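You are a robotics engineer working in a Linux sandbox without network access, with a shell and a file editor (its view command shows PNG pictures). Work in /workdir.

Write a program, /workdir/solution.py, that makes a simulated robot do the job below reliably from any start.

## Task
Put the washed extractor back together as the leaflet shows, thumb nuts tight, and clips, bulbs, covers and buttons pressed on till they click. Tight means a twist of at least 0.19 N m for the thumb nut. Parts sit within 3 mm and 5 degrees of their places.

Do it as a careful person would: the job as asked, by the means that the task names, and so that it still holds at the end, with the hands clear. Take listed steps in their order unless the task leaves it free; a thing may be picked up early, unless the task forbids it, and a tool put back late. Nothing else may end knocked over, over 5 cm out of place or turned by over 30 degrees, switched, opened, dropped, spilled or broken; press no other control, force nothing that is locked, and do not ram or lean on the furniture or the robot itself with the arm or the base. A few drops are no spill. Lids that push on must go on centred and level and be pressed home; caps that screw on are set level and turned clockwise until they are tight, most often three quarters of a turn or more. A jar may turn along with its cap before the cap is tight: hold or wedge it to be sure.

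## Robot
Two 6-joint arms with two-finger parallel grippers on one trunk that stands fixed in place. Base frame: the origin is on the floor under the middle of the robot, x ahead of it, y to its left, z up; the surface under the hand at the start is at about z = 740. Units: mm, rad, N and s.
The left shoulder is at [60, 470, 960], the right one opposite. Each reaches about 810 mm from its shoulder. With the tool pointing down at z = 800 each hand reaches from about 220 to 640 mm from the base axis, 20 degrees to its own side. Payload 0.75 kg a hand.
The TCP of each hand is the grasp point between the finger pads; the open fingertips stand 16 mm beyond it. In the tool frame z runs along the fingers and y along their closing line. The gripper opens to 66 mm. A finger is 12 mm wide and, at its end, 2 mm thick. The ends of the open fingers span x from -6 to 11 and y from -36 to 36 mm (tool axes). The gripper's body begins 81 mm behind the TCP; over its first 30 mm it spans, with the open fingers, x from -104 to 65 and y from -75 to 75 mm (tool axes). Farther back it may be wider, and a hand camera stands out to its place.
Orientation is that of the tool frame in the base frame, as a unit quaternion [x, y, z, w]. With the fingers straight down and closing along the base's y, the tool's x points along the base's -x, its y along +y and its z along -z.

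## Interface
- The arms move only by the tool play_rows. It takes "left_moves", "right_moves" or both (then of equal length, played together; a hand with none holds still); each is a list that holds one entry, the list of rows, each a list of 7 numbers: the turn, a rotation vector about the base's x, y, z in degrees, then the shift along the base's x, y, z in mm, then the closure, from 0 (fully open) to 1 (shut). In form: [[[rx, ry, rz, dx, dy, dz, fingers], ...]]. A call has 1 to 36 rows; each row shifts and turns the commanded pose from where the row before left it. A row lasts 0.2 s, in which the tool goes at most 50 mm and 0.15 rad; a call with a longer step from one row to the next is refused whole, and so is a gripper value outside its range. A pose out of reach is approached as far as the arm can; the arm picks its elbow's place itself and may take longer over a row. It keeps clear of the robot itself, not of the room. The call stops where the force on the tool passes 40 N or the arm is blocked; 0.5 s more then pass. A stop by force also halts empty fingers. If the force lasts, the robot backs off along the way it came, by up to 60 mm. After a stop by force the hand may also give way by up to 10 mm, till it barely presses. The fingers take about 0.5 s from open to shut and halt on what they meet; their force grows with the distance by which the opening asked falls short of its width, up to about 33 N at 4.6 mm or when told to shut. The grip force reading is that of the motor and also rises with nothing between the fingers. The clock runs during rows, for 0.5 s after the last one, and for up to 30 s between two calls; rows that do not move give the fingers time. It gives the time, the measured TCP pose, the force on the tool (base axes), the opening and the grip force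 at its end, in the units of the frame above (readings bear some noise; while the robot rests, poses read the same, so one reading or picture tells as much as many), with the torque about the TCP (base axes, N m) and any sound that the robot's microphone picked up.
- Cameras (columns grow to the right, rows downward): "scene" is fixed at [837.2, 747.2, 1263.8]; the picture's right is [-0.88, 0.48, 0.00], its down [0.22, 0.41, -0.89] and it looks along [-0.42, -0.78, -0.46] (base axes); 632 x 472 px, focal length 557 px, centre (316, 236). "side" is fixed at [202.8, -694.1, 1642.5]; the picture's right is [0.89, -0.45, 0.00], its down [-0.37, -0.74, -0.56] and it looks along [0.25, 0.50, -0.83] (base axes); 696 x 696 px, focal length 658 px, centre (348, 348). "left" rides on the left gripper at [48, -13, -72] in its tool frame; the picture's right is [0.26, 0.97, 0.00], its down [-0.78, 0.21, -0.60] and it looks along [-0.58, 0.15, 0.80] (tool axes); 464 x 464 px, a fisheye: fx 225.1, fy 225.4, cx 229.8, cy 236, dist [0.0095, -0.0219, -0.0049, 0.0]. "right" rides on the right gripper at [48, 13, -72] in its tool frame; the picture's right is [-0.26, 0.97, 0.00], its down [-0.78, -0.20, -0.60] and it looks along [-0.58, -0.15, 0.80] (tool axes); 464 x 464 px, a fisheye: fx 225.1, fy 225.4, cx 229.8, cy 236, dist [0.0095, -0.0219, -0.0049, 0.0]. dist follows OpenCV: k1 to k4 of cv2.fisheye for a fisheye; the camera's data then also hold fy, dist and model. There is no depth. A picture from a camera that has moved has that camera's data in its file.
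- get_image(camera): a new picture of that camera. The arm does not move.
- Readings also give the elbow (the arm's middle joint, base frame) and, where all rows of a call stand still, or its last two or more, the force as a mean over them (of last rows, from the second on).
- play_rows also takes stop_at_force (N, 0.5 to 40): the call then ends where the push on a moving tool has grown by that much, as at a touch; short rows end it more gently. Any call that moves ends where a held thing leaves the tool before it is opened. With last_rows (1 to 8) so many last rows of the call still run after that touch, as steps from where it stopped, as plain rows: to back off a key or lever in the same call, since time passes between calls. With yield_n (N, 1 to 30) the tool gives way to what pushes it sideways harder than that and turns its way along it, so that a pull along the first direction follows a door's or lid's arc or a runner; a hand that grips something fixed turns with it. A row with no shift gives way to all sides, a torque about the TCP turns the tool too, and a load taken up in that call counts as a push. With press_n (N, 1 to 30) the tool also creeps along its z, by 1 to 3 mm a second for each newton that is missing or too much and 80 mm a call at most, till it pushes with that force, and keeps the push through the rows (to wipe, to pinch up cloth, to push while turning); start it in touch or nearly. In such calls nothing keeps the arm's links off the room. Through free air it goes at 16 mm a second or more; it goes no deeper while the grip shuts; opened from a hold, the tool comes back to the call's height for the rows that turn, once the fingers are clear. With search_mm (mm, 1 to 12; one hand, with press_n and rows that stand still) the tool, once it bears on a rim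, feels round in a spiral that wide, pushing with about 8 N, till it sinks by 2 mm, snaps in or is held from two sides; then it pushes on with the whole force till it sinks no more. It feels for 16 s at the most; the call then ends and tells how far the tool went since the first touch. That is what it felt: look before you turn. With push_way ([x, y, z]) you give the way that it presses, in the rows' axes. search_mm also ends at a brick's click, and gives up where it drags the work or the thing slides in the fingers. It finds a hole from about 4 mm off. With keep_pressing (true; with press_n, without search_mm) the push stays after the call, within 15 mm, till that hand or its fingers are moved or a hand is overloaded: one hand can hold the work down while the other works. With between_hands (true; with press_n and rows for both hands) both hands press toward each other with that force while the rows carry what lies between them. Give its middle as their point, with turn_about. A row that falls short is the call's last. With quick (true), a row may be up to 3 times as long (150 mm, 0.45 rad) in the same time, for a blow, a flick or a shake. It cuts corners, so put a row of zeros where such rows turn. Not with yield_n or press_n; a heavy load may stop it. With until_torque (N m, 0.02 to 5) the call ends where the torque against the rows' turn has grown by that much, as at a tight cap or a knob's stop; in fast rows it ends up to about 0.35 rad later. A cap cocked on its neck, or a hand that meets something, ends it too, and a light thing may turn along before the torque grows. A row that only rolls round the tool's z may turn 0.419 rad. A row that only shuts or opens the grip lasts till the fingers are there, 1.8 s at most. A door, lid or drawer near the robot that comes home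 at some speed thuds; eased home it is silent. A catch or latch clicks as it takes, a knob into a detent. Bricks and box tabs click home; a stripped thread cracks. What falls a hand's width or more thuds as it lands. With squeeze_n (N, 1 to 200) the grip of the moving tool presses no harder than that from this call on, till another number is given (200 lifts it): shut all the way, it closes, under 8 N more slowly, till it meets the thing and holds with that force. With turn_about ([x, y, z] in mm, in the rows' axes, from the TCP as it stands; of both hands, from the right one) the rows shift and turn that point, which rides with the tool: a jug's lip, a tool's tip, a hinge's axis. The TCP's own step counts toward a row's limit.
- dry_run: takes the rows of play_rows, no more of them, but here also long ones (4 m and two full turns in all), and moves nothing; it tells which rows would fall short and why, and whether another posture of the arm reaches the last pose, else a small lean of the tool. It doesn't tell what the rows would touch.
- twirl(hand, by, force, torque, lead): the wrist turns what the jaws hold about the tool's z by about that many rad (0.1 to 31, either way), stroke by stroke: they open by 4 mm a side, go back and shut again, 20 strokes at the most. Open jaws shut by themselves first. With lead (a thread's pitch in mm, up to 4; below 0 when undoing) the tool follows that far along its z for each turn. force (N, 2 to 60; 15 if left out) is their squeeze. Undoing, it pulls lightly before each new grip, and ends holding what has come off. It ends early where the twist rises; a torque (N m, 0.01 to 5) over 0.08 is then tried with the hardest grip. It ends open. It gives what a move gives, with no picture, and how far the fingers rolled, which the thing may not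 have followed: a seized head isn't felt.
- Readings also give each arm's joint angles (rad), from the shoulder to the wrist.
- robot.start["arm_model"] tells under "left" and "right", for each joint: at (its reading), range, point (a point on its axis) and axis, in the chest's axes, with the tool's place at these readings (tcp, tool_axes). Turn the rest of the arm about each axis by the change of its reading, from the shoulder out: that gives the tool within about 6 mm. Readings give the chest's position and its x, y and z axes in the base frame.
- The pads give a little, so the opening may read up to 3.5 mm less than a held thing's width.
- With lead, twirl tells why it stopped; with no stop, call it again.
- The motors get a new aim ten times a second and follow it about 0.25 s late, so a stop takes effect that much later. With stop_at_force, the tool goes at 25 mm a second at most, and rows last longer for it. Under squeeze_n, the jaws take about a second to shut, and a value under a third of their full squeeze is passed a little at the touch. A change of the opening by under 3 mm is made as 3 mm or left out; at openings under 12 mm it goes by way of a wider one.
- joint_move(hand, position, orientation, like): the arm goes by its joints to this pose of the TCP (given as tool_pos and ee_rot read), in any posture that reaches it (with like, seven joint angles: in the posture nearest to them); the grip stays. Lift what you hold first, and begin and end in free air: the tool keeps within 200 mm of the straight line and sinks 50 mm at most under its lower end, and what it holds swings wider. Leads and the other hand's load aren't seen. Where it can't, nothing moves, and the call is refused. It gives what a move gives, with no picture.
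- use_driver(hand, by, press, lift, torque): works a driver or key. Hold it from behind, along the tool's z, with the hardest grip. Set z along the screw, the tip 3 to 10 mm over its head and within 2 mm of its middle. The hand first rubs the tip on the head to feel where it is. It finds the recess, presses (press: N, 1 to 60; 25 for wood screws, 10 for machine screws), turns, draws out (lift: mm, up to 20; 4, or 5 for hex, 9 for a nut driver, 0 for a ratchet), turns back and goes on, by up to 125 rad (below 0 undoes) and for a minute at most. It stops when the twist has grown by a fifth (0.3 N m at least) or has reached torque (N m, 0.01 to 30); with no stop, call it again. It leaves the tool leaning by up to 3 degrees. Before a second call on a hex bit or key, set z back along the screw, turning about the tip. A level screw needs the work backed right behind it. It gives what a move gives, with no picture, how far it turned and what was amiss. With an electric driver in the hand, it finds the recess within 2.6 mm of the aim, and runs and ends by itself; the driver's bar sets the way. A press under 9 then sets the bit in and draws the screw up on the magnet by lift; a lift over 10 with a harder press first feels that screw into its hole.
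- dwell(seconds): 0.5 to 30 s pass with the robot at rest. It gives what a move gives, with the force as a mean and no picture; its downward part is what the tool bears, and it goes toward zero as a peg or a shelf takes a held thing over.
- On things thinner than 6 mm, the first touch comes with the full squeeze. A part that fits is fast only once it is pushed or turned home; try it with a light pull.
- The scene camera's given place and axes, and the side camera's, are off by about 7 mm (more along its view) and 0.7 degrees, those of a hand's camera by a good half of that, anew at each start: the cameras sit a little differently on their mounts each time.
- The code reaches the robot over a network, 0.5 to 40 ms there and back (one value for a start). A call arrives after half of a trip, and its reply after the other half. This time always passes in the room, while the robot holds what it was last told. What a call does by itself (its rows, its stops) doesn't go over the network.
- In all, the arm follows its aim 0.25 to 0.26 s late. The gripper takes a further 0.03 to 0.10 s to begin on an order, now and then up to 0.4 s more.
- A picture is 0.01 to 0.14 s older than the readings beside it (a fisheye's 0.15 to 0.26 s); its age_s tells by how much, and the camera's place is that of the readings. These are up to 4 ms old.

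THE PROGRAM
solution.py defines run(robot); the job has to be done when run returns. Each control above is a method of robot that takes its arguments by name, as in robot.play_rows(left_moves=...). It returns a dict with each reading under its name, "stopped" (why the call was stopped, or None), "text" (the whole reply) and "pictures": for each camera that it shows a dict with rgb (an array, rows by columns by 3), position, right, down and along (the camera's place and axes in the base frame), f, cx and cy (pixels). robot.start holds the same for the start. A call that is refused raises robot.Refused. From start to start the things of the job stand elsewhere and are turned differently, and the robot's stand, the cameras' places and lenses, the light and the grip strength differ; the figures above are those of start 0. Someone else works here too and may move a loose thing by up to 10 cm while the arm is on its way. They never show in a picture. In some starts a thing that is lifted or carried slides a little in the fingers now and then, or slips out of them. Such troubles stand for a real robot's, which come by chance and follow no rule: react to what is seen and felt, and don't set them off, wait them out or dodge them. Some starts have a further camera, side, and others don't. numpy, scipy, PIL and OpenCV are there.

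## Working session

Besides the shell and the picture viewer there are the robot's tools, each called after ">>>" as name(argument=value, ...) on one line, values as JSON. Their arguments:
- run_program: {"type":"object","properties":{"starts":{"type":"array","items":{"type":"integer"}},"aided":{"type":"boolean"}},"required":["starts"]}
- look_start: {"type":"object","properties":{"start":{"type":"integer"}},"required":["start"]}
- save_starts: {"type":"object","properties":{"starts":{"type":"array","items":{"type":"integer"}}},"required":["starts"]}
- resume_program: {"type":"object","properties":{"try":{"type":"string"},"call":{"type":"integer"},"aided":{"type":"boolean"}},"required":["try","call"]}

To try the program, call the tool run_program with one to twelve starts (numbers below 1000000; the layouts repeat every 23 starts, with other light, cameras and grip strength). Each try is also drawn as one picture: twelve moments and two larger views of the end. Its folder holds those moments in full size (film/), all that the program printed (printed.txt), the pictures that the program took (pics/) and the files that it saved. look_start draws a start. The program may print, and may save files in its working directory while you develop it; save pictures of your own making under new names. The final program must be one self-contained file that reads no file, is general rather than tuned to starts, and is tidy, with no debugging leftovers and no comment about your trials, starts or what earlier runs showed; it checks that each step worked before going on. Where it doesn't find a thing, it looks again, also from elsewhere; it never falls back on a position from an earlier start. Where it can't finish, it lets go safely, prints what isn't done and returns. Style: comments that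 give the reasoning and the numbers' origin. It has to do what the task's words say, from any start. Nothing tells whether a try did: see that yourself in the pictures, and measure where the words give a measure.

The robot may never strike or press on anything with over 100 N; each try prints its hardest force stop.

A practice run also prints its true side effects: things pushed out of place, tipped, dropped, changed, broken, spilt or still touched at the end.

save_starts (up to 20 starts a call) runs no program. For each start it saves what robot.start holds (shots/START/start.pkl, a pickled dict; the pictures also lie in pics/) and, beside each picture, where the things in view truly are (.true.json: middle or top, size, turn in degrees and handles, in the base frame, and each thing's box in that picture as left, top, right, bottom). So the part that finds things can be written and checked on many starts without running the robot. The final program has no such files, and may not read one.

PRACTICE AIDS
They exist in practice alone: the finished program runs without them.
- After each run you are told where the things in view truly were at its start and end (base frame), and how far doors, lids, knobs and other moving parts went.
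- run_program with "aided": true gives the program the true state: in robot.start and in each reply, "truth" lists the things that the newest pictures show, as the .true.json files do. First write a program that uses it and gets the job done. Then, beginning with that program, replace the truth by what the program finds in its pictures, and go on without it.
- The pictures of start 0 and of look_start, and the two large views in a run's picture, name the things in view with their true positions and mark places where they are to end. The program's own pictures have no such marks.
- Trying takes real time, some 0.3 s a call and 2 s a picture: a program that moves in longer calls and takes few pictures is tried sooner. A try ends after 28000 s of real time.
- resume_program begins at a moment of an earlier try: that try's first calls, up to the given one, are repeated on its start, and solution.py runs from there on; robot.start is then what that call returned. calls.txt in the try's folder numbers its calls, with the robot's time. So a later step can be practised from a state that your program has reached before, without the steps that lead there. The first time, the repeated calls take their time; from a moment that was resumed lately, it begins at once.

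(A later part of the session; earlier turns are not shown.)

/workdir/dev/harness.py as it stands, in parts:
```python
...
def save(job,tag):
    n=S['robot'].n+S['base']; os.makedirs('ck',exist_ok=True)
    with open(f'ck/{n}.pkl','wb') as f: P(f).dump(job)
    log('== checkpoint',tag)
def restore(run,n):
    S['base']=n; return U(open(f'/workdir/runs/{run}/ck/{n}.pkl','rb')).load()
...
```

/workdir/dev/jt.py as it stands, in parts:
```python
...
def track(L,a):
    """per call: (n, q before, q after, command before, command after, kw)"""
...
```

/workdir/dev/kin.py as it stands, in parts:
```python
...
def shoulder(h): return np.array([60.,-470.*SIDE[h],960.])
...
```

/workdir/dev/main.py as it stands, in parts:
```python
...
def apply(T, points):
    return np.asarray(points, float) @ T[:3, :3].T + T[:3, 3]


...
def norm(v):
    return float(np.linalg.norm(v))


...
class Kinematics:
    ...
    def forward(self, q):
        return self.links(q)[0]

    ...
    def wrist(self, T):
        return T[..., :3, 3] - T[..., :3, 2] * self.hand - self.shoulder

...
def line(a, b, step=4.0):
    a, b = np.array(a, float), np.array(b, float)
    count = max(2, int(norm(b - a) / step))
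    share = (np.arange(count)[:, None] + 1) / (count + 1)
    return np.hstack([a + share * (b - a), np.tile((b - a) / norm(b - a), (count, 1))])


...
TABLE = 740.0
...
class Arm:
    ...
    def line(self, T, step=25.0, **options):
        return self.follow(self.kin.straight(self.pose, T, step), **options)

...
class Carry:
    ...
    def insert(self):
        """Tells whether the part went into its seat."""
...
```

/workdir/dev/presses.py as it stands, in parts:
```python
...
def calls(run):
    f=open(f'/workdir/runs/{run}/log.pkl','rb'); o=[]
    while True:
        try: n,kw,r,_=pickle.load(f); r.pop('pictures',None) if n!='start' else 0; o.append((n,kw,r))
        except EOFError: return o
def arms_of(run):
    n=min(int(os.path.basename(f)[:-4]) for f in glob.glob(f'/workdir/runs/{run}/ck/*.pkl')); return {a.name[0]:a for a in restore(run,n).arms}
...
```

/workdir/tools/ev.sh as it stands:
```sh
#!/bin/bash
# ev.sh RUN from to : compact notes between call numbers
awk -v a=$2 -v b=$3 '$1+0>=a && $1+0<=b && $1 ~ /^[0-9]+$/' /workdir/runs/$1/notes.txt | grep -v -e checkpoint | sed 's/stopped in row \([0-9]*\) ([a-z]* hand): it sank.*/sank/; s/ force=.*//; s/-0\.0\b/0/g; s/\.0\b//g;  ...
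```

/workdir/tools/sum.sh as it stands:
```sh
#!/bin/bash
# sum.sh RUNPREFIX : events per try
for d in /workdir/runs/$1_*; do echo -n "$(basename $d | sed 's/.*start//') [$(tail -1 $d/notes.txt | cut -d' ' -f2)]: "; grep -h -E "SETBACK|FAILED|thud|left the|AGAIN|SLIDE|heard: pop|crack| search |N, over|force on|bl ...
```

```bash
cd /workdir; bash tools/ev.sh 016_start54 160 250 | cut -c1-170; python3 dev/jt.py 016_start54 r 170 226
```

```text
163 - body sup=1.00 n=315 off=[0.6 1.9 0.9 -0.1 0.2 0]
163 r inspect nut at=[-0.1 0 0] want=-12.50 sup=0.94 n=96 true=[452,-32,787] y-54 t0
169 r stroke by=240.00 z=-13.17 before=[0.3 -0.3 -12.8] after=[-1.1 -1.3 -13] twist=0.04 F=[-12.8 -14.8 -6.1] w0=23.40 w=23.40
170 r free twist=0.03 missed=False
173 - body sup=0.97 n=257 off=[0.2 0.8 0.8 -0.1 0.2 0]
173 r inspect nut at=[0 -0.2 0.4] want=-13.17 sup=0.94 n=97 true=[452,-32,787] y65 t0
176 r free twist=-0.06 missed=True
179 - body sup=0.99 n=312 off=[0.2 0.3 0.7 -0.1 0.2 0]
179 r inspect nut at=[0 -0.1 0.2] want=-13.04 sup=0.97 n=95 true=[452,-32,787] y65 t0
183 r free twist=-0.01 missed=True
186 - body sup=0.99 n=318 off=[0.1 0.2 0.9 -0.1 0.2 0]
186 r inspect nut at=[-0.1 0 -0.1] want=-12.97 sup=0.96 n=97 true=[452,-32,787] y65 t0
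191 r stroke by=240.00 z=-13.67 before=[-0.2 0 -11.8] after=[-0.7 -1.1 -12.1] twist=0.15 F=[3.1 2.2 2.7] w0=23.20 w=23.40
192 r free twist=0.04 missed=False
195 - body sup=0.98 n=254 off=[0.3 0.4 0.9 -0.2 0.2 0.1]
195 r inspect nut at=[-0.2 -0.2 0] want=-13.67 sup=0.94 n=77 true=[452,-32,786] y-176 t0
198 r free twist=0.05 missed=True
201 - body sup=0.99 n=314 off=[0.1 0 0.8 -0.1 0.2 0]
201 r inspect nut at=[-0.2 -0.1 -0.2] want=-13.66 sup=1.00 n=77 true=[452,-32,786] y-176 t0
205 r free twist=-0.03 missed=True
208 - body sup=0.98 n=319 off=[0.1 -0.1 0.8 -0.1 0.2 0]
208 r inspect nut at=[-0.2 0 -0.1] want=-13.73 sup=1.00 n=77 true=[452,-32,786] y-176 t0
212 r free twist=0.03 missed=True
215 - body sup=0.97 n=318 off=[0.1 -0.1 0.7 -0.1 0.1 0]
215 r inspect nut at=[-0.2 0 0] want=-13.76 sup=1.00 n=77 true=[452,-32,786] y-176 t0
219 r stroke by=240.00 z=-14.44 before=[-0.1 -0.3 -14.4] after=[-0.9 -1 -15.4] twist=0.11 F=[-3.1 -4.2 -2.7] w0=23.20 w=23.20
220 r free twist=0.05 missed=False
223 - body sup=0.97 n=268 off=[0 0.2 0.9 -0.1 0.2 0]
223 r inspect nut at=[-0.1 -0.1 0.2] want=-14.44 sup=0.95 n=77 true=[452,-32,785] y-56 t0
226 r free twist=0.02 missed=True
228 r TIGHT turned=2.00 firm=0 misses=6 z=-14.38
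228 r SWEEP tilt=27 by=135.00 cost=55.21
232 - body sup=0.96 n=224 off=[0.7 -1.2 0.1 0 0 0.1]
232 r inspect nut at=[-0.4 0.2 0.2] want=-14.38 sup=0.99 n=75 true=[452,-32,785] y-56 t0
238 r stroke by=135.00 z=-14.70 before=[-0.5 0.4 -14.4] after=[-0.3 -0.8 -15.1] twist=0.16 F=[-8.6 -13.5 2.3] w0=23.60 w=23.40
239 r free twist=0.09 missed=False
242 - body sup=0.94 n=155 off=[-0.1 -0.6 -0.2 0.2 0.1 -0.1]
242 r inspect nut at=[-0.1 0.6 0.2] want=-14.70 sup=0.97 n=73 true=[452,-32,785] y173 t0
247 r stroke by=135.00 z=-15.00 before=[-0.5 -0.4 -15] after=[-1.7 0.2 -16.5] twist=0.12 F=[-7.4 -11.2 1.8] w0=23.80 w=23.80
248 r free twist=-0.05 missed=False
170 n 2 w36 dc  0.00  0.00  0.00 | dq -0.03  0.04 -0.34 | c-q  0.33 -1.09  1.51  0.30 -3.35 | [456.5 -30.8 791.9]
171 n33 w36 dc  0.43 -0.55  1.45 | dq  0.35 -0.67  1.97 | c-q  0.41 -0.97  0.99 -0.10 -2.57 | [458.9 -32.3 788.5]
174 n 2 w36 dc  0.02 -1.27 -0.19 | dq -0.01 -0.12 -1.88 | c-q  0.45 -2.13  2.78 -0.10 -4.02 | [457.6 -28.5 799.9]
175 n 2 w36 dc -0.02  3.23  0.20 | dq -0.00  0.79  1.22 | c-q  0.44  0.30  1.76 -0.29 -3.02 | [454.2 -31.4 785.3]
176 n 2 w36 dc -0.01 -2.81 -0.20 | dq  0.05 -0.14 -1.93 | c-q  0.38 -2.38  3.49 -0.21 -3.98 | [458.5 -28.0 796.7]
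177 n 2 w36 dc -0.01 -4.12  4.61 | dq -0.04 -4.79  5.52 | c-q  0.41 -1.70  2.57 -0.02 -3.46 | [453.6 -33.6 817.5]
180 n 3 w36 dc  0.01  3.15  0.12 | dq  0.04  2.20 -0.49 | c-q  0.38 -0.75  3.19  0.01 -4.67 | [453.5 -33.4 797.5]
181 n 2 w36 dc  0.01  0.55  0.30 | dq -0.02  0.06  1.74 | c-q  0.41 -0.27  1.75 -0.04 -2.95 | [457.0 -29.9 787.8]
182 n 2 w36 dc  0.00 -2.69 -0.62 | dq -0.01 -1.26 -0.69 | c-q  0.43 -1.69  1.82 -0.21 -3.56 | [457.9 -28.0 804.4]
183 n 3 w36 dc -0.01  3.46  0.60 | dq  0.03  1.10  1.25 | c-q  0.39  0.67  1.17 -0.08 -2.81 | [455.4 -32.2 786.6]
184 n 3 w36 dc -0.02 -4.47 -2.39 | dq -0.01 -1.09 -4.93 | c-q  0.38 -2.72  3.71  0.08 -4.47 | [457.0 -29.4 823.6]
187 n 3 w36 dc  0.02  3.67  1.22 | dq  0.01  1.45  1.70 | c-q  0.42 -0.38  3.08 -0.11 -3.80 | [454.8 -31.1 800.2]
188 n 2 w36 dc  0.01  0.72  0.41 | dq  0.00  0.12  1.54 | c-q  0.42  0.23  1.95 -0.28 -3.24 | [454.8 -31.0 791.0]
189 n 2 w36 dc  0.01 -0.60  0.16 | dq  0.02 -0.02 -0.13 | c-q  0.41 -0.35  2.24 -0.26 -3.57 | [455.5 -30.9 791.8]
190 n 4 w23 dc  0.00  0.00  0.00 | dq -0.06  0.13 -0.23 | c-q  0.47 -0.48  2.48 -0.06 -3.96 | [456.0 -32.4 791.7]
191 n32 w23 dc -0.25  1.52 -4.73 | dq -0.25  1.91 -3.76 | c-q  0.47 -0.87  1.51  0.39 -3.60 | [455.4 -31.9 791.5]
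192 n 2 w36 dc  0.00  0.00  0.00 | dq  0.01  0.09 -0.72 | c-q  0.46 -0.96  2.22  0.33 -3.66 | [456.8 -29.9 794.2]
193 n33 w36 dc  0.55 -1.45  3.80 | dq  0.25 -1.41  3.99 | c-q  0.76 -1.01  2.03 -0.34 -3.29 | [457.4 -31.1 788.0]
196 n 2 w36 dc  0.02 -1.32 -0.12 | dq  0.15 -0.15 -1.12 | c-q  0.62 -2.14  2.97 -0.17 -4.17 | [456.3 -28.3 795.5]
197 n 2 w36 dc -0.02  2.91  0.09 | dq  0.03  0.32  1.81 | c-q  0.57  0.45  1.25 -0.06 -3.07 | [453.5 -33.7 782.8]
198 n 2 w36 dc  0.01 -2.86 -0.45 | dq  0.02 -0.53 -1.77 | c-q  0.56 -1.88  2.57  0.04 -4.01 | [458.5 -27.2 797.4]
199 n 2 w36 dc -0.33 -2.43  0.51 | dq -0.04 -2.44  0.00 | c-q  0.27 -1.88  3.07 -0.06 -3.69 | [455.9 -28.0 822.6]
202 n 3 w36 dc  0.20  4.03  0.94 | dq  0.01  1.76  1.95 | c-q  0.46  0.47  1.95 -0.20 -3.39 | [452.0 -34.5 794.6]
203 n 2 w36 dc -0.22  0.27  0.37 | dq -0.01  0.66  0.21 | c-q  0.25  0.08  2.11 -0.14 -3.56 | [454.1 -30.3 786.6]
204 n 2 w36 dc  0.13 -2.55 -0.32 | dq -0.01 -1.18  0.13 | c-q  0.38 -1.29  1.66 -0.30 -3.48 | [457.7 -28.7 798.0]
205 n 2 w36 dc  0.08  3.12  0.17 | dq  0.01  0.86  1.19 | c-q  0.46  0.97  0.63 -0.27 -2.76 | [453.5 -33.0 783.0]
206 n 3 w36 dc -0.21 -4.64 -2.64 | dq  0.02 -0.82 -6.17 | c-q  0.23 -2.85  4.17  0.05 -4.61 | [457.9 -27.1 823.6]
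209 n 3 w36 dc -0.17  1.16  3.32 | dq -0.01 -0.66  5.17 | c-q  0.08 -1.11  2.54 -0.04 -3.62 | [453.6 -30.6 803.8]
210 n 3 w36 dc  0.27  2.94 -0.07 | dq -0.02  1.47  0.49 | c-q  0.37  0.35  1.97 -0.30 -3.38 | [455.1 -31.1 786.0]
211 n 2 w36 dc  0.05 -2.63 -0.26 | dq  0.04 -0.45 -1.00 | c-q  0.38 -1.82  2.71 -0.12 -4.14 | [457.7 -29.2 795.9]
212 n 2 w36 dc  0.05  2.96  0.08 | dq -0.00  0.53  1.48 | c-q  0.43  0.62  1.31  0.12 -2.89 | [454.3 -32.7 782.8]
213 n 3 w36 dc -0.29 -4.83 -2.31 | dq -0.03 -1.01 -6.07 | c-q  0.16 -3.21  5.07 -0.09 -5.21 | [456.5 -27.0 824.8]
216 n 4 w36 dc  0.26  3.93  1.14 | dq -0.01  0.49  4.26 | c-q  0.43  0.16  2.18 -0.28 -3.26 | [454.0 -32.3 797.9]
217 n 2 w36 dc  0.03  0.64  0.31 | dq -0.01  0.45  0.80 | c-q  0.47  0.35  1.68 -0.25 -2.97 | [455.9 -31.1 789.0]
218 n 4 w23 dc  0.00  0.00  0.00 | dq -0.04  0.16 -0.26 | c-q  0.51  0.18  1.94 -0.15 -3.41 | [455.8 -32.4 788.7]
219 n33 w23 dc -0.23 -0.05 -2.18 | dq -0.20  1.28 -2.42 | c-q  0.47 -1.15  2.18  0.39 -3.96 | [455.3 -31.9 788.0]
220 n 2 w36 dc  0.00  0.00  0.00 | dq -0.03  0.09 -0.32 | c-q  0.51 -1.24  2.50  0.13 -3.85 | [455.9 -30.4 788.7]
221 n33 w36 dc  0.38 -0.26  0.51 | dq  0.26 -0.17 -1.17 | c-q  0.62 -1.33  4.19  0.02 -4.71 | [459.4 -29.1 796.6]
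224 n 2 w36 dc -0.31 -2.20  4.35 | dq  0.02 -1.66  5.58 | c-q  0.31 -1.90  2.97  0.13 -3.76 | [453.9 -31.5 784.5]
225 n 2 w36 dc  0.12 -0.53 -0.82 | dq  0.02 -0.43 -0.58 | c-q  0.41 -2.00  2.72 -0.05 -3.78 | [456.7 -29.1 792.0]
226 n 2 w36 dc  0.07  2.64  0.07 | dq  0.00  0.80  0.65 | c-q  0.48 -0.16  2.14 -0.22 -3.69 | [451.3 -34.3 780.4]
```

```bash
cd /workdir; cat dev/presses.py | head -30; cat dev/rec.py; cat > dev/hyst.py <<'E'
import sys,glob,os; sys.path.insert(0,'/workdir/dev')
from jt import *
rows=[]
for d in sorted(glob.glob('/workdir/runs/016_*')):
    run=os.path.basename(d); L=calls(run); A=arms_of(run)
    for s in 'lr':
        a=A[s]; T=track(L,a); prev=None
        for i,q0,q1,c0,c1,kw,reb,w,F,path in T:
            z=lambda q:apply(a.kin.forward(q),PAD)[2]
            dzc,dzq=z(c1)-z(c0),z(q1)-z(q0); n=len(path)
            if reb or len(kw)>1 and 'squeeze_n' not in kw: prev=None; continue
            W=a.kin.wrist(a.kin.forward(q1))
            if prev is not None and n<=5 and abs(dzc)>6 and np.sign(dzc)!=prev[0]:
                rows.append((norm(W),norm(W[:2]),dzc,dzq,w,i-prev[1],norm(apply(a.kin.forward(q1),PAD)[:2]-a.kin.shoulder[:2]),*(c1-c0)[1:3]/DEG,*(q1-q0)[1:3]/DEG,int(run.split('start')[1]),s=='l'))
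            if abs(dzc)>0.5: prev=(np.sign(dzc),i) if n<=5 and abs(dzq)>2 and np.sign(dzq)==np.sign(dzc) else None
np.save('/tmp/hy.npy',np.array(rows))
R=np.array(rows); h=np.sign(R[:,2])*(R[:,2]-R[:,3]); moved=np.sign(R[:,2])*R[:,3]>2
for lo,hi in ((200,350),(350,420),(420,480),(480,530),(530,560),(560,580),(580,590),(590,610)):
    m=(R[:,0]>lo)&(R[:,0]<=hi)
    if m.sum():
        r=R[m,1].mean(); model=2*(0.68+0.3*(r-450)/150)*DEG*R[m,6].mean()
        print(lo,hi,m.sum(),'moved',(m&moved).sum(),'hyst pct',np.percentile(h[m&moved],[5,20,50,80,95]).round(1),'model shoulder only',round(model,1))
E
python3 dev/hyst.py
```

```text
import sys; sys.path.insert(0,'/workdir/dev')
from harness import *
from rec import load
def calls(run):
    f=open(f'/workdir/runs/{run}/log.pkl','rb'); o=[]
    while True:
        try: n,kw,r,_=pickle.load(f); r.pop('pictures',None) if n!='start' else 0; o.append((n,kw,r))
        except EOFError: return o
def arms_of(run):
    n=min(int(os.path.basename(f)[:-4]) for f in glob.glob(f'/workdir/runs/{run}/ck/*.pkl')); return {a.name[0]:a for a in restore(run,n).arms}
if __name__=='__main__':
  rows=[]
  for run in sorted(glob.glob(f'/workdir/runs/{sys.argv[1]}_*')):
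    run=os.path.basename(run); L=calls(run); A=arms_of(run); first=None
    for l in open(f'/workdir/runs/{run}/notes.txt'):
        if ' pressed ' in l:
            n=int(l.split()[0]); a=A[l.split()[2]]; by=int(l.split('by=')[1].split()[0])
            if first is None: first=n-1
            a.read(L[first][2]); T0=a.pose; q0=a.q; F0=a.force; a.read(L[n][2]); T1=a.pose
            R=rot_z(a.kin.bearing(T0[:3,3])); d=R.T@(apply(T1,PAD)-apply(T0,PAD)); load=a.kin.jacobian(q0+a.offsets,apply(T0,PAD))[:3].T@(-by*UP)/STIFFNESS
            rows.append((round(abs(tilt_of(T0))),f"{run[9:]} {n} t{tilt_of(T0):.0f} r{norm((T0[:3,3]-a.kin.shoulder)[:2]):.0f} q5={q0[4]/DEG:.0f} by{by} d={fmt(d)} F0={fmt(R.T@F0)} F={fmt(R.T@a.force)} dq={fmt((a.q-q0)[[1,2,4]]/DEG)} cmd={fmt(load[[1,2,4]]/DEG)}"))
        elif 'relaxed' in l: first=None
  rows.sort(key=lambda r:-r[0]); print('\n'.join(r[1] for r in rows[:int(sys.argv[2])])); print('\n'.join(r[1] for r in rows[-40::8]))
import pickle,time,numpy as np
class Rec:
    """logging proxy: replies (without pixels) go to log.pkl, one pickle per call"""
    def __init__(s,robot,echo=False):
        s.r=robot; s.start=robot.start; s.Refused=robot.Refused; s.f=open('log.pkl','wb'); s.n=0; s.echo=echo; s.truth=robot.start.get('truth'); s.t=0; s.tag=''
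        pickle.dump(('start',{},robot.start,''),s.f)
    def __getattr__(s,name):
        def call(**kw):
            r=getattr(s.r,name)(**kw); s.n+=1; s.t=r.get('time_s',s.t)
            if r.get('truth'): s.truth=r['truth']
            pickle.dump((name,kw,{k:v for k,v in r.items() if k!="text" or name!="get_image"},s.tag),s.f); s.f.flush()
            if name!='get_image':
                ex=[l for l in r['text'].split('\n') if not l.startswith(('time_s','left_','right_','chest','left joints','right joints'))]
                if ex and s.echo: print(f'   [{s.n} {name} t={s.t}]',' | '.join(ex))
            return r
        return call
def load(d):
    f=open(f'/workdir/runs/{d}/log.pkl','rb'); o=[]
    while True:
        try: o.append(pickle.load(f))
        except EOFError: return o
class Replay:
    """gives the logged replies in order, whatever is asked"""
    def __init__(s,run):
        s.L=load(run); s.start=s.L[0][2]; s.i=0; s.Refused=RuntimeError; s.tag=''
    def __getattr__(s,name):
        def call(**kw):
            s.i+=1
            while s.L[s.i][0]!=name: s.i+=1
            return s.L[s.i][2]
        return call
    def things(s):
        out={}
        for n,kw,r,t in s.L[:s.i+1]:
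            for t in r.get('truth') or []: out[(t['name'],tuple(t['centre']))]=t
        return list(out.values())
200 350 35 moved 34 hyst pct [ 3.2  5.7  7.   9.  10. ] model shoulder only 4.1
350 420 61 moved 56 hyst pct [ 4.   8.2 10.9 12.6 14.5] model shoulder only 7.7
420 480 87 moved 70 hyst pct [ 3.9  6.3 12.3 15.  16.7] model shoulder only 10.4
480 530 189 moved 157 hyst pct [ 4.6  6.7 15.8 18.3 19.8] model shoulder only 14.2
530 560 406 moved 342 hyst pct [ 4.8  9.4 19.2 21.3 23.4] model shoulder only 17.5
560 580 665 moved 584 hyst pct [ 4.6 15.7 20.5 22.6 25.3] model shoulder only 19.3
580 590 333 moved 298 hyst pct [ 4.3 12.1 19.8 22.7 25.3] model shoulder only 20.9
590 610 309 moved 284 hyst pct [ 2.9 12.7 20.  23.  25.2] model shoulder only 21.3
```

```bash
cd /workdir; grep -h " grip " runs/016_*/notes.txt | sed -E 's/.*missed=([0-9.]+).*/\1/' | sort -n | awk '{a[NR]=$1} END{print NR, a[int(NR*.5)], a[int(NR*.8)], a[int(NR*.9)], a[int(NR*.95)], a[NR]}'; for d in runs/016_*; do grep -B1 -h "no good grip" $d/notes.txt >/dev/null; grep -h -E " grip |no good" $d/notes.txt | grep -B1 "no good" | grep -v '^--' | sed "s/^/$(basename $d|cut -c10-) /" | cut -c1-150; done; bash tools/sum.sh 016 60
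```

```text
346 1.02 1.54 2.27 3.28 1835
46 1156 t1698 r grip  off=[2.4 8.7 -6.8 -0.3 0.3 -0.3] missed=11.34 width=33.60 want=20
46 1158 t1700 - SETBACK  why=no good grip on the green button
46 1689 t2428 r grip  off=[0.9 0.1 -0.3 0.1 0.2 -0.0] missed=1.17 width=5.70 want=20
46 1691 t2430 - SETBACK  why=no good grip on the red button
52 1336 t1832 l grip  off=[-2.3 -2.3 0.2 -0.0 -0.2 0.5] missed=1.47 width=0.00 want=16.20
52 1338 t1834 - SETBACK  why=no good grip on the bulb
55 1271 t1778 r grip  off=[-0.7 5.3 0.1 0.0 -0.0 -0.7] missed=5.28 width=33.10 want=20
55 1273 t1780 - SETBACK  why=no good grip on the green button
58 1571 t2072 l grip  off=[-0.5 6.0 -0.9 -1.3 0.3 -0.1] missed=6.30 width=46.60 want=33
58 1573 t2074 - SETBACK  why=no good grip on the grease cup
63 124 t183 r grip  off=[-5.3 -0.3 -3.4 -0.3 -0.8 0.2] missed=6.44 width=36.00 want=22
63 126 t186 - SETBACK  why=no good grip on the impeller
66 1833 t2604 l grip  off=[4.2 2.1 3.7 -0.7 0.9 0.2] missed=6.17 width=46.80 want=33
66 1835 t2607 - SETBACK  why=no good grip on the grease cup
46 [t2720]: ; 912 FAILED a thumb nut doesn't get tight; 915 charcoal has moved; 1085 charcoal doesn't go inx2; 1145 > force on tool passed its limit at 50 N (readings are; 1156 > force on tool passed its limit at 49 N (readings are; 1158 NG green button; 1212 - SLIDE [-99 13 0]; 1452 FAILED no bulb is in sight and in reach; 1639 red button doesn't go in; 1678 > force on tool passed its limit at 40 N (readings are; 1683 r AGAIN tilt=-01; 1691 NG red button; 1697 red button isn't where it was; 1700 r searchx2; 1707 l search; 1711 r searchx2; 1718 l search; 1722 r search; 1726 l search; 1730 r searchx2; 1737 l search; 1741 r search; 1745 l search; 1749 r search; 1753 l searchx2; 1760 r searchx2; 1767 l search; 1771 r search; 1775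 l search; 1779 r search; 1783 l searchx6; 1798 FAILED no red button is in sight and in reach; 1850 - SLIDE [101 -2 -0]
52 [t2078]: ; 941 FAILED a thumb nut doesn't get tight; 1159 - SLIDE [-64 -26 0]; 1173 > arm was blockedx41; 1218 - SLIDE [-34 -20 0]; 1229 > arm was blockedx26; 1338 NG bulb; 1341 bulb has moved; 1341 FAILED no bulb is in sight and in reach; 1515 - SLIDE [47 5 0]; 1528 > arm was blockedx5
54 [t2084]: ; 883 - SLIDE [-73 -42 0]; 921 charcoal has moved; 1439 - SLIDE [37 54 -0]; 1458 > held thing left tool
55 [t2583]: ; 113 > force on tool passed its limit at 40 N (readings are; 132 > force on tool passed its limit at 42 N (readings are; 175 thumb nut has moved; 1234 clip isn't where it was; 1237 r search; 1273 NG green button; 1328 - SLIDE [-114 15 0]; 1847 - SLIDE [96 -11 -0]
56 [t1604]: ; 447 FAILED a thumb nut doesn't get tightx2
58 [t2256]: ; 1079 FAILED a thumb nut doesn't get tight; 1245 > left hand out of reach, approached as far as arm can:; 1260 clip doesn't go in; 1283 > force on tool passed its limit at 40 N (readings are; 1284 clip doesn't go in; 1313 - SLIDE [-54 -7 0]; 1330 > arm was blockedx26; 1573 NG grease cup; 1687 - SLIDE [42 -1 -0]
59 [t2682]: ; 134 thumb nut has moved; 457 > held thing left tool; 457 thumb nut slipped out; 460 l search; 639 > held thing left toolx2; 876 - SLIDE [-84 -11 0]; 1432 > held thing left tool; 1433 grease slipped out; 1436 r search; 1440 l search; 1444 r search; 1448 l searchx2; 1455 r searchx2; 1462 l search; 1466 r search; 1470 l searchx2; 1477 r searchx2; 1484 l searchx3; 1494 r searchx3; 1504 l searchx3; 1514 r searchx3; 1524 l searchx3; 1530 FAILED no grease is in sight and in reach; 1885 - SLIDE [77 -1 -0]
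60 [t2176]: ; 106 > held thing left tool; 106 impeller slipped out; 109 l search; 656 - SLIDE [-54 -7 0]; 1474 - SLIDE [50 18 -0]
63 [t2252]: ; 126 NG impeller; 722 - SLIDE [-114 15 0]; 1406 > force on tool passed its limit at 40 N (readings are; 1413 r AGAIN tilt=02; 1591 - SLIDE [107 -8 0]
65 [t2192]: ; 1023 - SLIDE [-85 0 0]; 1505 - SLIDE [70 3 -0]
66 [t2796]: ; 114 > thud; 117 impeller isn't where it was; 121 l searchx6; 140 r search; 144 l search; 148 r search; 152 l searchx5; 168 r searchx3; 178 l searchx3; 188 r searchx2; 195 l search; 199 r searchx5; 211 FAILED no impeller is in sight and in reach; 747 > thud | held thing left tool; 748 thumb nut slipped out; 751 r search; 755 l search; 759 r search; 763 l search; 767 r search; 771 l searchx2; 778 r search; 782 l search; 786 r searchx2; 793 l search; 797 r search; 801 l searchx2; 808 r search; 812 l search; 816 r searchx2; 823 l searchx3; 833 r searchx3; 843 l searchx3; 855 thumb nut isn't where it was; 858 l searchx16; 907 r searchx13; 1238 l searchx2; 1245 r searchx2; 1252 l searchx3; 1262 r searchx3; 1272 l search; 1276 r search; 1280 l searchx2; 1287 r searchx2; 1294 l search; 1298 r search; 1302 l searchx3; 1312 r searchx3; 1322 l searchx3; 1328 FAILED no thumb nut is in sight and in reach; 1373 charcoal isn't where it was; 1376 l search; 1382 charcoal isn't where it was; 1385 l searchx2; 1491 charcoal doesn't go in; 1494 charcoal has moved; 1835 NG grease cup
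68 [t2832]: ; 111 > thud, thud; 116 impeller isn't where it was; 120 l searchx6; 139 r search; 143 l searchx2; 150 r search; 154 l searchx4; 167 r searchx2; 174 l search; 178 r search; 182 l searchx2; 189 r searchx2; 196 l search; 200 r searchx5; 212 FAILED no impeller is in sight and in reach; 886 - SLIDE [-100 0 0]; 1218 > thud; 1223 charcoal isn't where it was; 1227 l searchx6; 1246 r search; 1250 l searchx2; 1257 r search; 1261 l searchx4; 1274 r searchx2; 1281 l search; 1285 r search; 1289 l searchx2; 1296 r searchx2; 1303 l search; 1307 r searchx5; 1319 FAILED no charcoal is in sight and in reach; 1384 > thud; 1389 grease isn't where it was; 1393 l searchx6; 1412 r search; 1416 l searchx2; 1423 r search; 1427 l searchx4; 1440 r searchx2; 1447 l search; 1451 r search; 1455 l searchx2; 1462 r searchx2; 1469 l search; 1473 r searchx5; 1485 FAILED no grease is in sight and in reach; 1835 - SLIDE [91 10 -0]; 1865 > held thing left tool; 1870 - SLIDE [23 4 0]
```

```bash
cd /workdir; for a in "55 r 1262 1271" "58 l 1562 1571" "66 l 1825 1833" "63 r 108 124"; do set -- $a; echo "== $a"; python3 dev/jt.py 016_start$1 $2 $3 $4; done
```

```text
== 55 r 1262 1271
1264 n 3 w34 dc -0.78  4.48  1.94 | dq -0.75  4.47  1.96 | c-q  0.70  1.36 -0.93 -0.60  0.46 | [395.0 9.1 774.5]
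1265 n 2 w34 dc  0.52 -2.41 -0.71 | dq  0.00 -0.68 -0.12 | c-q  1.22 -0.36 -1.53 -0.20  0.66 | [394.5 11.6 781.9]
1268 n 5 w34 dc -0.20  5.19  0.59 | dq  0.66  2.97  0.74 | c-q  0.36  1.85 -1.58 -0.50  0.41 | [384.3 12.7 749.2]
1269 n 2 w33 dc -0.55 -2.45  1.06 | dq  0.15 -0.37  0.95 | c-q -0.35 -0.23 -1.47 -1.36 -0.06 | [385.0 12.7 748.4]
1270 n 2 w33 dc -0.44 -0.15 -1.10 | dq  0.08  0.09 -0.49 | c-q -0.86 -0.46 -2.09 -1.53 -0.38 | [387.1 14.2 750.1]
1271 n 2 w33 dc -0.51 -0.17  1.19 | dq  0.03 -0.15  0.19 | c-q -1.41 -0.48 -1.08 -1.46 -0.38 | [387.9 14.3 750.7]
== 58 l 1562 1571
1562 n17 w47 dc  6.29 31.48 -14.15 | dq  6.10 28.74 -11.84 | c-q -1.46  0.75  1.81  3.34 -2.05 | [497.0 413.9 846.3]
1565 n 3 w47 dc  0.42  6.16  0.43 | dq  0.29  5.73  1.10 | c-q -1.30  1.13  1.18  3.66 -1.19 | [501.9 410.2 797.9]
1568 n 4 w47 dc -0.19  3.31  0.24 | dq -0.01  3.06  0.78 | c-q -1.50  1.39  0.58  3.35 -0.74 | [500.1 408.7 771.4]
1569 n 2 w47 dc -0.04 -0.35 -0.96 | dq  0.02 -0.01 -0.57 | c-q -1.56  1.05  0.19  3.46 -1.24 | [502.2 409.4 773.5]
1570 n 2 w47 dc -0.05  0.56  0.92 | dq -0.04  0.33  0.47 | c-q -1.57  1.28  0.64  3.41 -1.28 | [496.8 409.7 769.1]
1571 n 2 w47 dc  0.04 -1.73 -0.90 | dq  0.10 -0.13 -0.69 | c-q -1.63 -0.33  0.43  3.74 -0.67 | [506.9 409.7 772.7]
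== 66 l 1825 1833
1827 n 3 w47 dc  0.51  2.29  4.36 | dq  0.41  2.56  3.07 | c-q  3.36 14.02 -27.52 -2.04 14.55 | [637.1 459.3 796.1]
1830 n 4 w47 dc -0.18  0.49  4.39 | dq -0.01  1.30  2.91 | c-q  3.18 13.22 -26.13 -1.82 14.37 | [632.6 460.8 767.8]
1831 n 2 w47 dc -0.01 -0.21 -0.51 | dq  0.05  0.08  0.10 | c-q  3.12 12.93 -26.74 -1.55 14.05 | [631.5 460.5 766.5]
1832 n 2 w47 dc  0.00  1.55 -4.40 | dq -0.02  0.08 -1.01 | c-q  3.14 14.40 -30.13 -1.94 16.14 | [638.9 459.3 770.7]
1833 n 2 w47 dc -0.03 -4.36  8.14 | dq  0.05 -0.07  1.49 | c-q  3.06 10.11 -23.48 -1.68 12.62 | [629.0 460.7 764.0]
== 63 r 108 124
114 n23 w36 dc 66.91 44.48 -34.02 | dq 66.99 44.17 -33.25 | c-q -0.01  0.48 -0.25 -0.18 -1.07 | [329.6 19.4 826.4]
117 n 3 w36 dc  0.34  4.77  1.42 | dq  0.02  4.59  1.86 | c-q  0.31  0.65 -0.74 -0.21 -0.92 | [330.0 17.8 776.6]
118 n 2 w36 dc -0.13 -2.01 -0.91 | dq  0.03 -0.22 -0.73 | c-q  0.15 -1.14 -0.92 -0.00 -1.23 | [330.4 23.1 782.6]
121 n 5 w36 dc -0.23  4.92  0.93 | dq  0.00  3.16  0.91 | c-q -0.11  0.59 -0.77 -0.07 -0.92 | [327.6 18.1 749.8]
122 n 2 w36 dc -0.02 -1.91 -0.11 | dq  0.01  0.02 -0.08 | c-q -0.13 -1.34 -0.79 -0.15 -1.30 | [327.8 19.8 750.3]
123 n 2 w36 dc -0.01 -0.29  0.17 | dq -0.02 -0.39 -0.01 | c-q -0.12 -1.23 -0.62 -0.08 -1.04 | [330.4 22.1 754.6]
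124 n 2 w36 dc  0.02  1.77 -1.12 | dq  0.02 -0.04 -0.55 | c-q -0.13  0.57 -1.19  0.03 -0.73 | [331.1 24.8 757.7]
```

```bash
cd /workdir; cat > dev/hyst.py <<'E'
import sys,glob,os; sys.path.insert(0,'/workdir/dev')
from jt import *
rows=[]
for d in sorted(glob.glob('/workdir/runs/016_*')):
    run=os.path.basename(d); L=calls(run); A=arms_of(run)
    for s in 'lr':
        a=A[s]; T=track(L,a); prev=None
        for i,q0,q1,c0,c1,kw,reb,w,F,path in T:
            n=len(path); W=a.kin.wrist(a.kin.forward(q1))
            if reb or len(kw)>1 or n>6 or np.abs((c1-q1)[:3]).max()>4*DEG: prev=None; continue
            dq,dc=(q1-q0)/DEG,(c1-c0)/DEG
            if prev is not None:
                pq,pc,e,pi=prev
                for j in range(3):
                    if abs(pq[j])>0.3 and abs(dq[j])>0.2 and pq[j]*dq[j]<0 and dc[j]*dq[j]>0 and pc[j]*pq[j]>0:
                        rows.append((j,norm(W),norm(W[:2]),np.sign(dq[j])*((c1-q1)[j]/DEG-e[j]),int(run.split('start')[1]),s=='l',np.sign(dq[j]),i-pi))
            prev=(dq,dc,(c1-q1)/DEG,i)
R=np.array(rows); np.save('/tmp/hy.npy',R)
np.set_printoptions(precision=2)
for j in range(3):
  for lo,hi in ((200,400),(400,480),(480,530),(530,560),(560,580),(580,610)):
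    m=(R[:,0]==j)&(R[:,1]>lo)&(R[:,1]<=hi)
    if m.sum()>3: print(j,lo,hi,m.sum(),'half band pct',(np.percentile(R[m,3],[5,20,50,80,95])/2).round(2))
for j in (1,2):
  print(j,[ (int(s),[round(float(np.median(R[m,3])/2),2) if m.sum()>3 else None for l in (1,0) for m in [(R[:,0]==j)&(R[:,1]>480)&(R[:,1]<=580)&(R[:,4]==s)&(R[:,5]==l)]]) for s in np.unique(R[:,4])])
E
python3 dev/hyst.py
```

```text
0 480 530 26 half band pct [-0.02  0.04  0.12  0.21  0.31]
0 560 580 4 half band pct [0.08 0.11 0.17 0.22 0.23]
0 580 610 7 half band pct [-0.01  0.13  0.16  0.23  0.27]
1 200 400 5 half band pct [0.34 0.43 0.57 0.66 0.74]
1 400 480 5 half band pct [0.63 0.66 0.73 0.77 0.81]
1 480 530 44 half band pct [0.71 0.76 0.83 0.92 1.04]
1 530 560 117 half band pct [0.72 0.81 0.88 0.96 1.09]
1 560 580 174 half band pct [0.73 0.82 0.93 1.03 1.19]
1 580 610 136 half band pct [0.58 0.8  0.99 1.17 1.32]
2 200 400 41 half band pct [0.14 0.25 0.31 0.34 0.4 ]
2 400 480 45 half band pct [0.1  0.2  0.3  0.36 0.44]
2 480 530 97 half band pct [-0.06  0.08  0.18  0.31  0.38]
2 530 560 150 half band pct [-0.23 -0.05  0.18  0.31  0.39]
2 560 580 247 half band pct [-0.38 -0.14  0.06  0.24  0.42]
2 580 610 184 half band pct [-0.82 -0.42 -0.12  0.16  0.42]
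1 [(46, [0.98, 0.91]), (52, [0.86, None]), (54, [None, 0.92]), (55, [None, 0.93]), (56, [1.13, None]), (58, [0.81, 0.92]), (59, [0.88, None]), (60, [0.82, 0.9]), (63, [0.93, 0.85]), (65, [0.83, 0.81]), (66, [None, 0.93]), (68, [0.95, 0.91])]
2 [(46, [-0.02, 0.12]), (52, [0.24, None]), (54, [None, 0.09]), (55, [0.12, 0.14]), (56, [-0.23, 0.22]), (58, [0.3, -0.0]), (59, [0.17, 0.05]), (60, [0.25, 0.05]), (63, [0.14, 0.27]), (65, [0.21, 0.16]), (66, [0.22, -0.0]), (68, [0.2, 0.11])]
```

```bash
cd /workdir; bash tools/ev.sh 016_start66 90 117 | cut -c1-200; echo; bash tools/ev.sh 016_start68 90 116| cut -c1-200; echo;  bash tools/ev.sh 016_start68 1195 1223| cut -c1-200; echo;  bash tools/ev.sh 016_start66 725 748| cut -c1-200; cat > /tmp/fl.py <<'E'
import sys; sys.path.insert(0,'/workdir/dev')
from harness import *
ims=[]
for run in sys.argv[1:]:
    n=min(int(os.path.basename(f)[:-4]) for f in glob.glob(f'/workdir/runs/{run}/ck/*.pkl')); job=restore(run,n); g=job.scene.ground
    F=g.floor; im=np.zeros(F.shape+(3,),np.uint8); im[F==TABLE]=(160,160,160); im[F>TABLE]=(160,160,0)
    im=cv2.resize(im,None,fx=2,fy=2,interpolation=0)
    for x in (250,300,350): cv2.line(im,((x-180)//2,0),((x-180)//2,20),(0,0,255),1)
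    print(run,g.front); ims.append(im)
cv2.imwrite('/workdir/v/m1.png',np.hstack(ims)[::-1])
E
python3 /tmp/fl.py 016_start66 016_start68 016_start54 016_start55
```

```text
94 survey 19 [542. -49.] [('charcoal', [616, 353], 0.5)] []
94 l MOVE impeller at=[501.8 463.9 741] tilts=[0.1 0] cost=239.91 to=[280 110 740]
97 l find impeller merit=1.00 moved=[-0.4 -0.4 -0.1 -0.1 0 0]
100 l find impeller merit=0.98 moved=[-0.3 0.2 0.5 0.1 -0.1 0]
104 l grip off=[-0.9 0.2 0.7 0 0.2 0.4] missed=0.99 width=20.60 want=22
108 l sight impeller held=0.94 slid=[-0.1 0.1 0 -0.2 -0.3 0] w=20.60
111 l rest off=[-1.8 0 -0.5 -0.5 -0.7 -0.1] lean=[0.2 0.3 0]
113 r MOVE impeller at=[281 108.4 740] tilts=[27 27] cost=146.72 to=seat
114 > heard: thud
117 r find impeller merit=0.00 moved=[-10.3 1.4 0.1 0 0 0]
117 - SETBACK why=the impeller isn't where it was

94 survey 19 [ 544. -144.] [] []
94 l MOVE impeller at=[447.5 255.4 743] tilts=[0 0] cost=213.30 to=[250 120 740]
97 l find impeller merit=0.99 moved=[-0.5 -0.4 0.2 0 -0.1 0]
100 l find impeller merit=1.00 moved=[0.1 0 0.3 0.1 0 0]
102 l grip off=[0.2 0.1 0.6 0.2 -0.1 -0.1] missed=0.47 width=20.80 want=22
106 l sight impeller held=0.98 slid=[0 0.1 -0.2 -0.2 -0.1 0] w=20.80
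110 l rest off=[-0.8 -2 0.4 0.3 -0.1 -0.1] lean=[0.2 0.1 0]
111 > heard: thud, thud
112 r MOVE impeller at=[250.8 117.9 740] tilts=[21 21] cost=114.45 to=seat
116 r find impeller merit=0.00 moved=[1 -9.1 0.1 0 0 0]
116 - SETBACK why=the impeller isn't where it was

1196 r sight charcoal held=0.60 slid=[-0.3 -0.3 0 0 0.2 0.3] w=6.90
1196 - body sup=0.98 n=123 off=[-0.2 0.7 -0.7 0.1 -0.4 0]
1200 - body sup=1.00 n=154 off=[-0.1 0.2 -0.5 0 -0.5 -0.1]
1200 r inspect charcoal at=[0.3 -1.6 1.5] want=-32.50 sup=0.86 n=113 true=[470,-32,771] y-87 t0
1200 l MOVE charcoal at=[672.2 247.5 742.7] tilts=[-28 -28] cost=303.91 to=[250 120 740]
1204 l find charcoal merit=0.98 moved=[0.4 0.7 0 0 0 0.1]
1207 l find charcoal merit=0.91 moved=[-0.2 0.6 0.2 -0.1 0 0.3]
1210 l grip off=[2.1 1.2 -0.3 -0.3 0.1 -0.3] missed=0.98 width=6.90 want=8
1214 l sight charcoal held=0.52 slid=[1 0 -0.3 0.2 0.3 0] w=6.70
1217 l rest off=[-2.1 -0.3 2.2 0.1 0.4 -0.2] lean=[-0.2 -0.3 0]
1218 > heard: thud
1219 r MOVE charcoal at=[249.9 119.2 740] tilts=[-28 -27.9] cost=138.93 to=seat
1223 r find charcoal merit=0.00 moved=[1.2 -9.2 0 0 0 1.2]
1223 - SETBACK why=the charcoal isn't where it was

725 lower[-0.8 0.1 12.5][-1.3 0.8 11.7]
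727 > the right: [-0.6, -1.2, -12.8] | sank
727 r searched at=[-0.1 -0.4 -0.7]
729 r sight guard held=0.78 slid=[-0.3 -0.1 -1.4 -0.2 0.1 0] w=22.60
729 - body sup=0.99 n=270 off=[-0.3 0.2 1.1 -0.1 0.3 0]
733 - body sup=0.93 n=342 off=[-0.1 0 1.3 -0.1 0.3 0]
733 r inspect guard at=[-0.6 0.5 0.5] want=0.00 sup=0.74 n=173 true=[577,-52,802] y88 t0
733 r MOVE nut at=[313.7 -287.8 739.5] tilts=[15 15] cost=87.55 to=seat
737 r find nut merit=0.99 moved=[0.7 3.3 -0.4 0 0 0]
740 r find nut merit=1.00 moved=[0.1 0.5 0.2 0.1 0 0]
745 r grip off=[-0.9 2 0.7 -0.2 0.2 -0.1] missed=1.46 width=23.40 want=24.60
747 > heard: thud | stopped in row 5 (right hand): the held thing left the tool
748 - SETBACK why=the nut slipped out
016_start66 308.0
016_start68 356.0
016_start54 260.0
016_start55 312.0
```

View /workdir/v/m1.png

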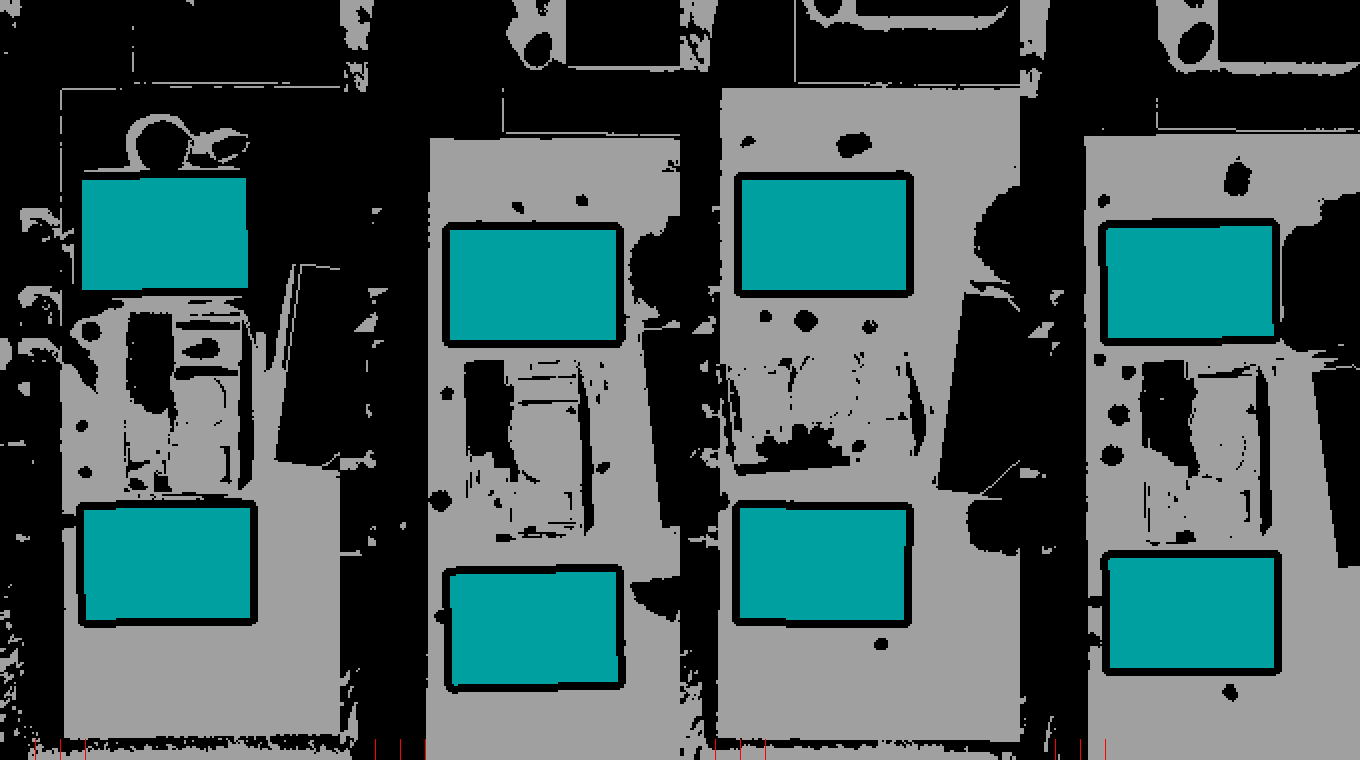

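```bash
cd /workdir; bash tools/ev.sh 016_start59 440 475 | cut -c1-220; echo; bash tools/ev.sh 016_start59 625 645| cut -c1-200; echo;  bash tools/ev.sh 016_start59 1405 1440| cut -c1-200; echo;  bash tools/ev.sh 016_start60 94 112| cut -c1-200; ls runs/016_start59/o | awk -F_ '$1>1420 && $1<1445'
```

```text
440 lower[0.5 -0.1 1.2]
442 l sight guard held=0.67 slid=[0 0.2 0.2 -0.1 -0.3 -0.5] w=22.80
442 - body sup=1.00 n=115 off=[0 0.2 0 0 0 0]
446 - body sup=0.99 n=185 off=[0 0 -0.1 0 0 0]
446 l inspect guard at=[0.1 0.4 0.8] want=0.00 sup=0.73 n=178 true=[544,62,802] y-89 t0
446 l MOVE nut at=[521.4 362.1 743.3] tilts=[8 8] cost=52.47 to=seat
449 l find nut merit=0.98 moved=[0.1 -0.2 -0.5 0 0.1 0]
452 l find nut merit=0.97 moved=[-0.1 -0.1 0.3 0 0.1 0]
456 l grip off=[0.9 0.4 1.1 -0.1 0.6 0] missed=1.12 width=23.30 want=24.60
457 > stopped in row 3 (left hand): the held thing left the tool
457 - SETBACK why=the nut slipped out
460 l search nut found=[('thumb nut', [522, 363, 743], 0.94)]
460 l MOVE nut at=[522 363.3 743.2] tilts=[8 8] cost=52.49 to=seat
463 l find nut merit=0.99 moved=[0.1 -0.2 -0.3 0 0 0]
466 l find nut merit=0.99 moved=[0.1 0 0.5 0.1 0.1 0]
468 l grip off=[-0.8 -0.6 0.6 0.1 -0.1 0.4] missed=0.52 width=23.30 want=24.60
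472 l sight nut held=0.98 slid=[1 0.2 -0.3 -0.2 0.2 0.1] w=23.30
472 - body sup=1.00 n=391 off=[0 -0.3 -0.1 0 0 -0.1]
475 l sight nut held=0.98 slid=[0.2 -0.1 -0.3 -0.2 0.1 0.1] w=23.30
475 - body sup=1.00 n=360 off=[-0.1 -0.2 -0.1 0.1 0 0]

627 l free twist=-0.05 missed=True
629 l TIGHT turned=5.97 firm=1 misses=6 z=3.32
629 l SWEEP tilt=1.08 by=97.50 cost=53.98
633 - body sup=0.98 n=280 off=[0.6 0.9 0.4 0.1 0.1 -0.1]
633 l inspect nut at=[0.5 -0.1 -0.6] want=3.32 sup=0.95 n=96 true=[478,62,803] y-149 t0
639 > stopped in row 7 (left hand): the held thing left the tool
639 l stroke by=45.00 z=3.02 before=[0.4 1.5 6] after=[13.4 -13.5 5.7] twist=None F=[-2.8 4 -0.2] w0=23.80 w=0.00
640 l free twist=-0.03 missed=True
643 - body sup=0.99 n=275 off=[0.3 0.6 0.2 0.1 0 0]
643 l inspect nut at=[0.4 -0.2 -0.2] want=3.02 sup=0.99 n=95 true=[479,62,803] y-149 t0

1406 l sight grease held=0.75 slid=[0.2 0 0.4 0.3 -0.7 -0.2] w=6.70
1406 - body sup=0.98 n=59 off=[1.2 0 -1.1 0.1 -0.1 0.1]
1407 l offered at=[-0.2 0 3.5] bias=[0 0 0]
1408 lower[-0.2 -0.3 -1.1][0.7 0.5 -6.3]
1411 l sight grease held=0.72 slid=[-0.5 -0.3 -0.8 0 1.3 0] w=6.70
1411 - body sup=1.00 n=95 off=[-0.1 0.1 -2 0.5 -0.2 -0.1]
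1412 lower[1.2 0.2 -6]
1414 l sight grease held=0.76 slid=[-0.1 -0.5 -0.5 0 0.5 0.1] w=6.70
1414 - body sup=0.96 n=98 off=[-0.5 0 -2.4 0.6 -0.2 -0.1]
1418 - body sup=1.00 n=132 off=[0.1 0 -1.9 0.5 -0.2 0]
1418 l inspect grease at=[1.6 0.9 3] want=-7.00 sup=0.74 n=154 true=[460,180,771] y-89 t0 [461,181,796] y-89 t0
1418 r MOVE grease at=[626.7 -321.8 743.2] tilts=[8 7.5] cost=63.25 to=seat
1422 r find grease merit=1.00 moved=[0.3 0.4 1 0 0 0]
1425 r find grease merit=1.00 moved=[0.1 0.3 0.7 -0.2 0 0.1]
1430 r grip off=[-3.6 0.5 -2.1 -0.6 -0.4 0.2] missed=3.51 width=6.70 want=8
1432 > stopped in row 11 (right hand): the held thing left the tool
1433 - SETBACK why=the grease slipped out
1436 r search found=[]
1440 l search found=[]

94 survey 19 [471. -95.] [] []
94 l MOVE impeller at=[342 274.9 744.6] tilts=[0.1 0] cost=151.20 to=[300 -10 740]
97 l find impeller merit=0.98 moved=[-0.3 1.8 0.1 0 0 0]
100 l find impeller merit=0.97 moved=[0.6 0.1 0.5 0 -0.1 0]
105 l grip off=[2.9 0.3 1.2 -0.3 0.1 0.2] missed=2.68 width=20.40 want=22
106 > stopped in row 3 (left hand): the held thing left the tool
106 - SETBACK why=the impeller slipped out
109 l search impeller found=[('impeller', [343, 276, 745], 0.99)]
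109 l MOVE impeller at=[343 275.7 744.7] tilts=[0 0] cost=151.14 to=[300 -10 740]
112 l find impeller merit=0.98 moved=[0.1 0 0.1 0 -0.1 0]
1422_find.jpg
1425_find.jpg
1436_search.jpg
1440_search.jpg
1444_search.jpg
```

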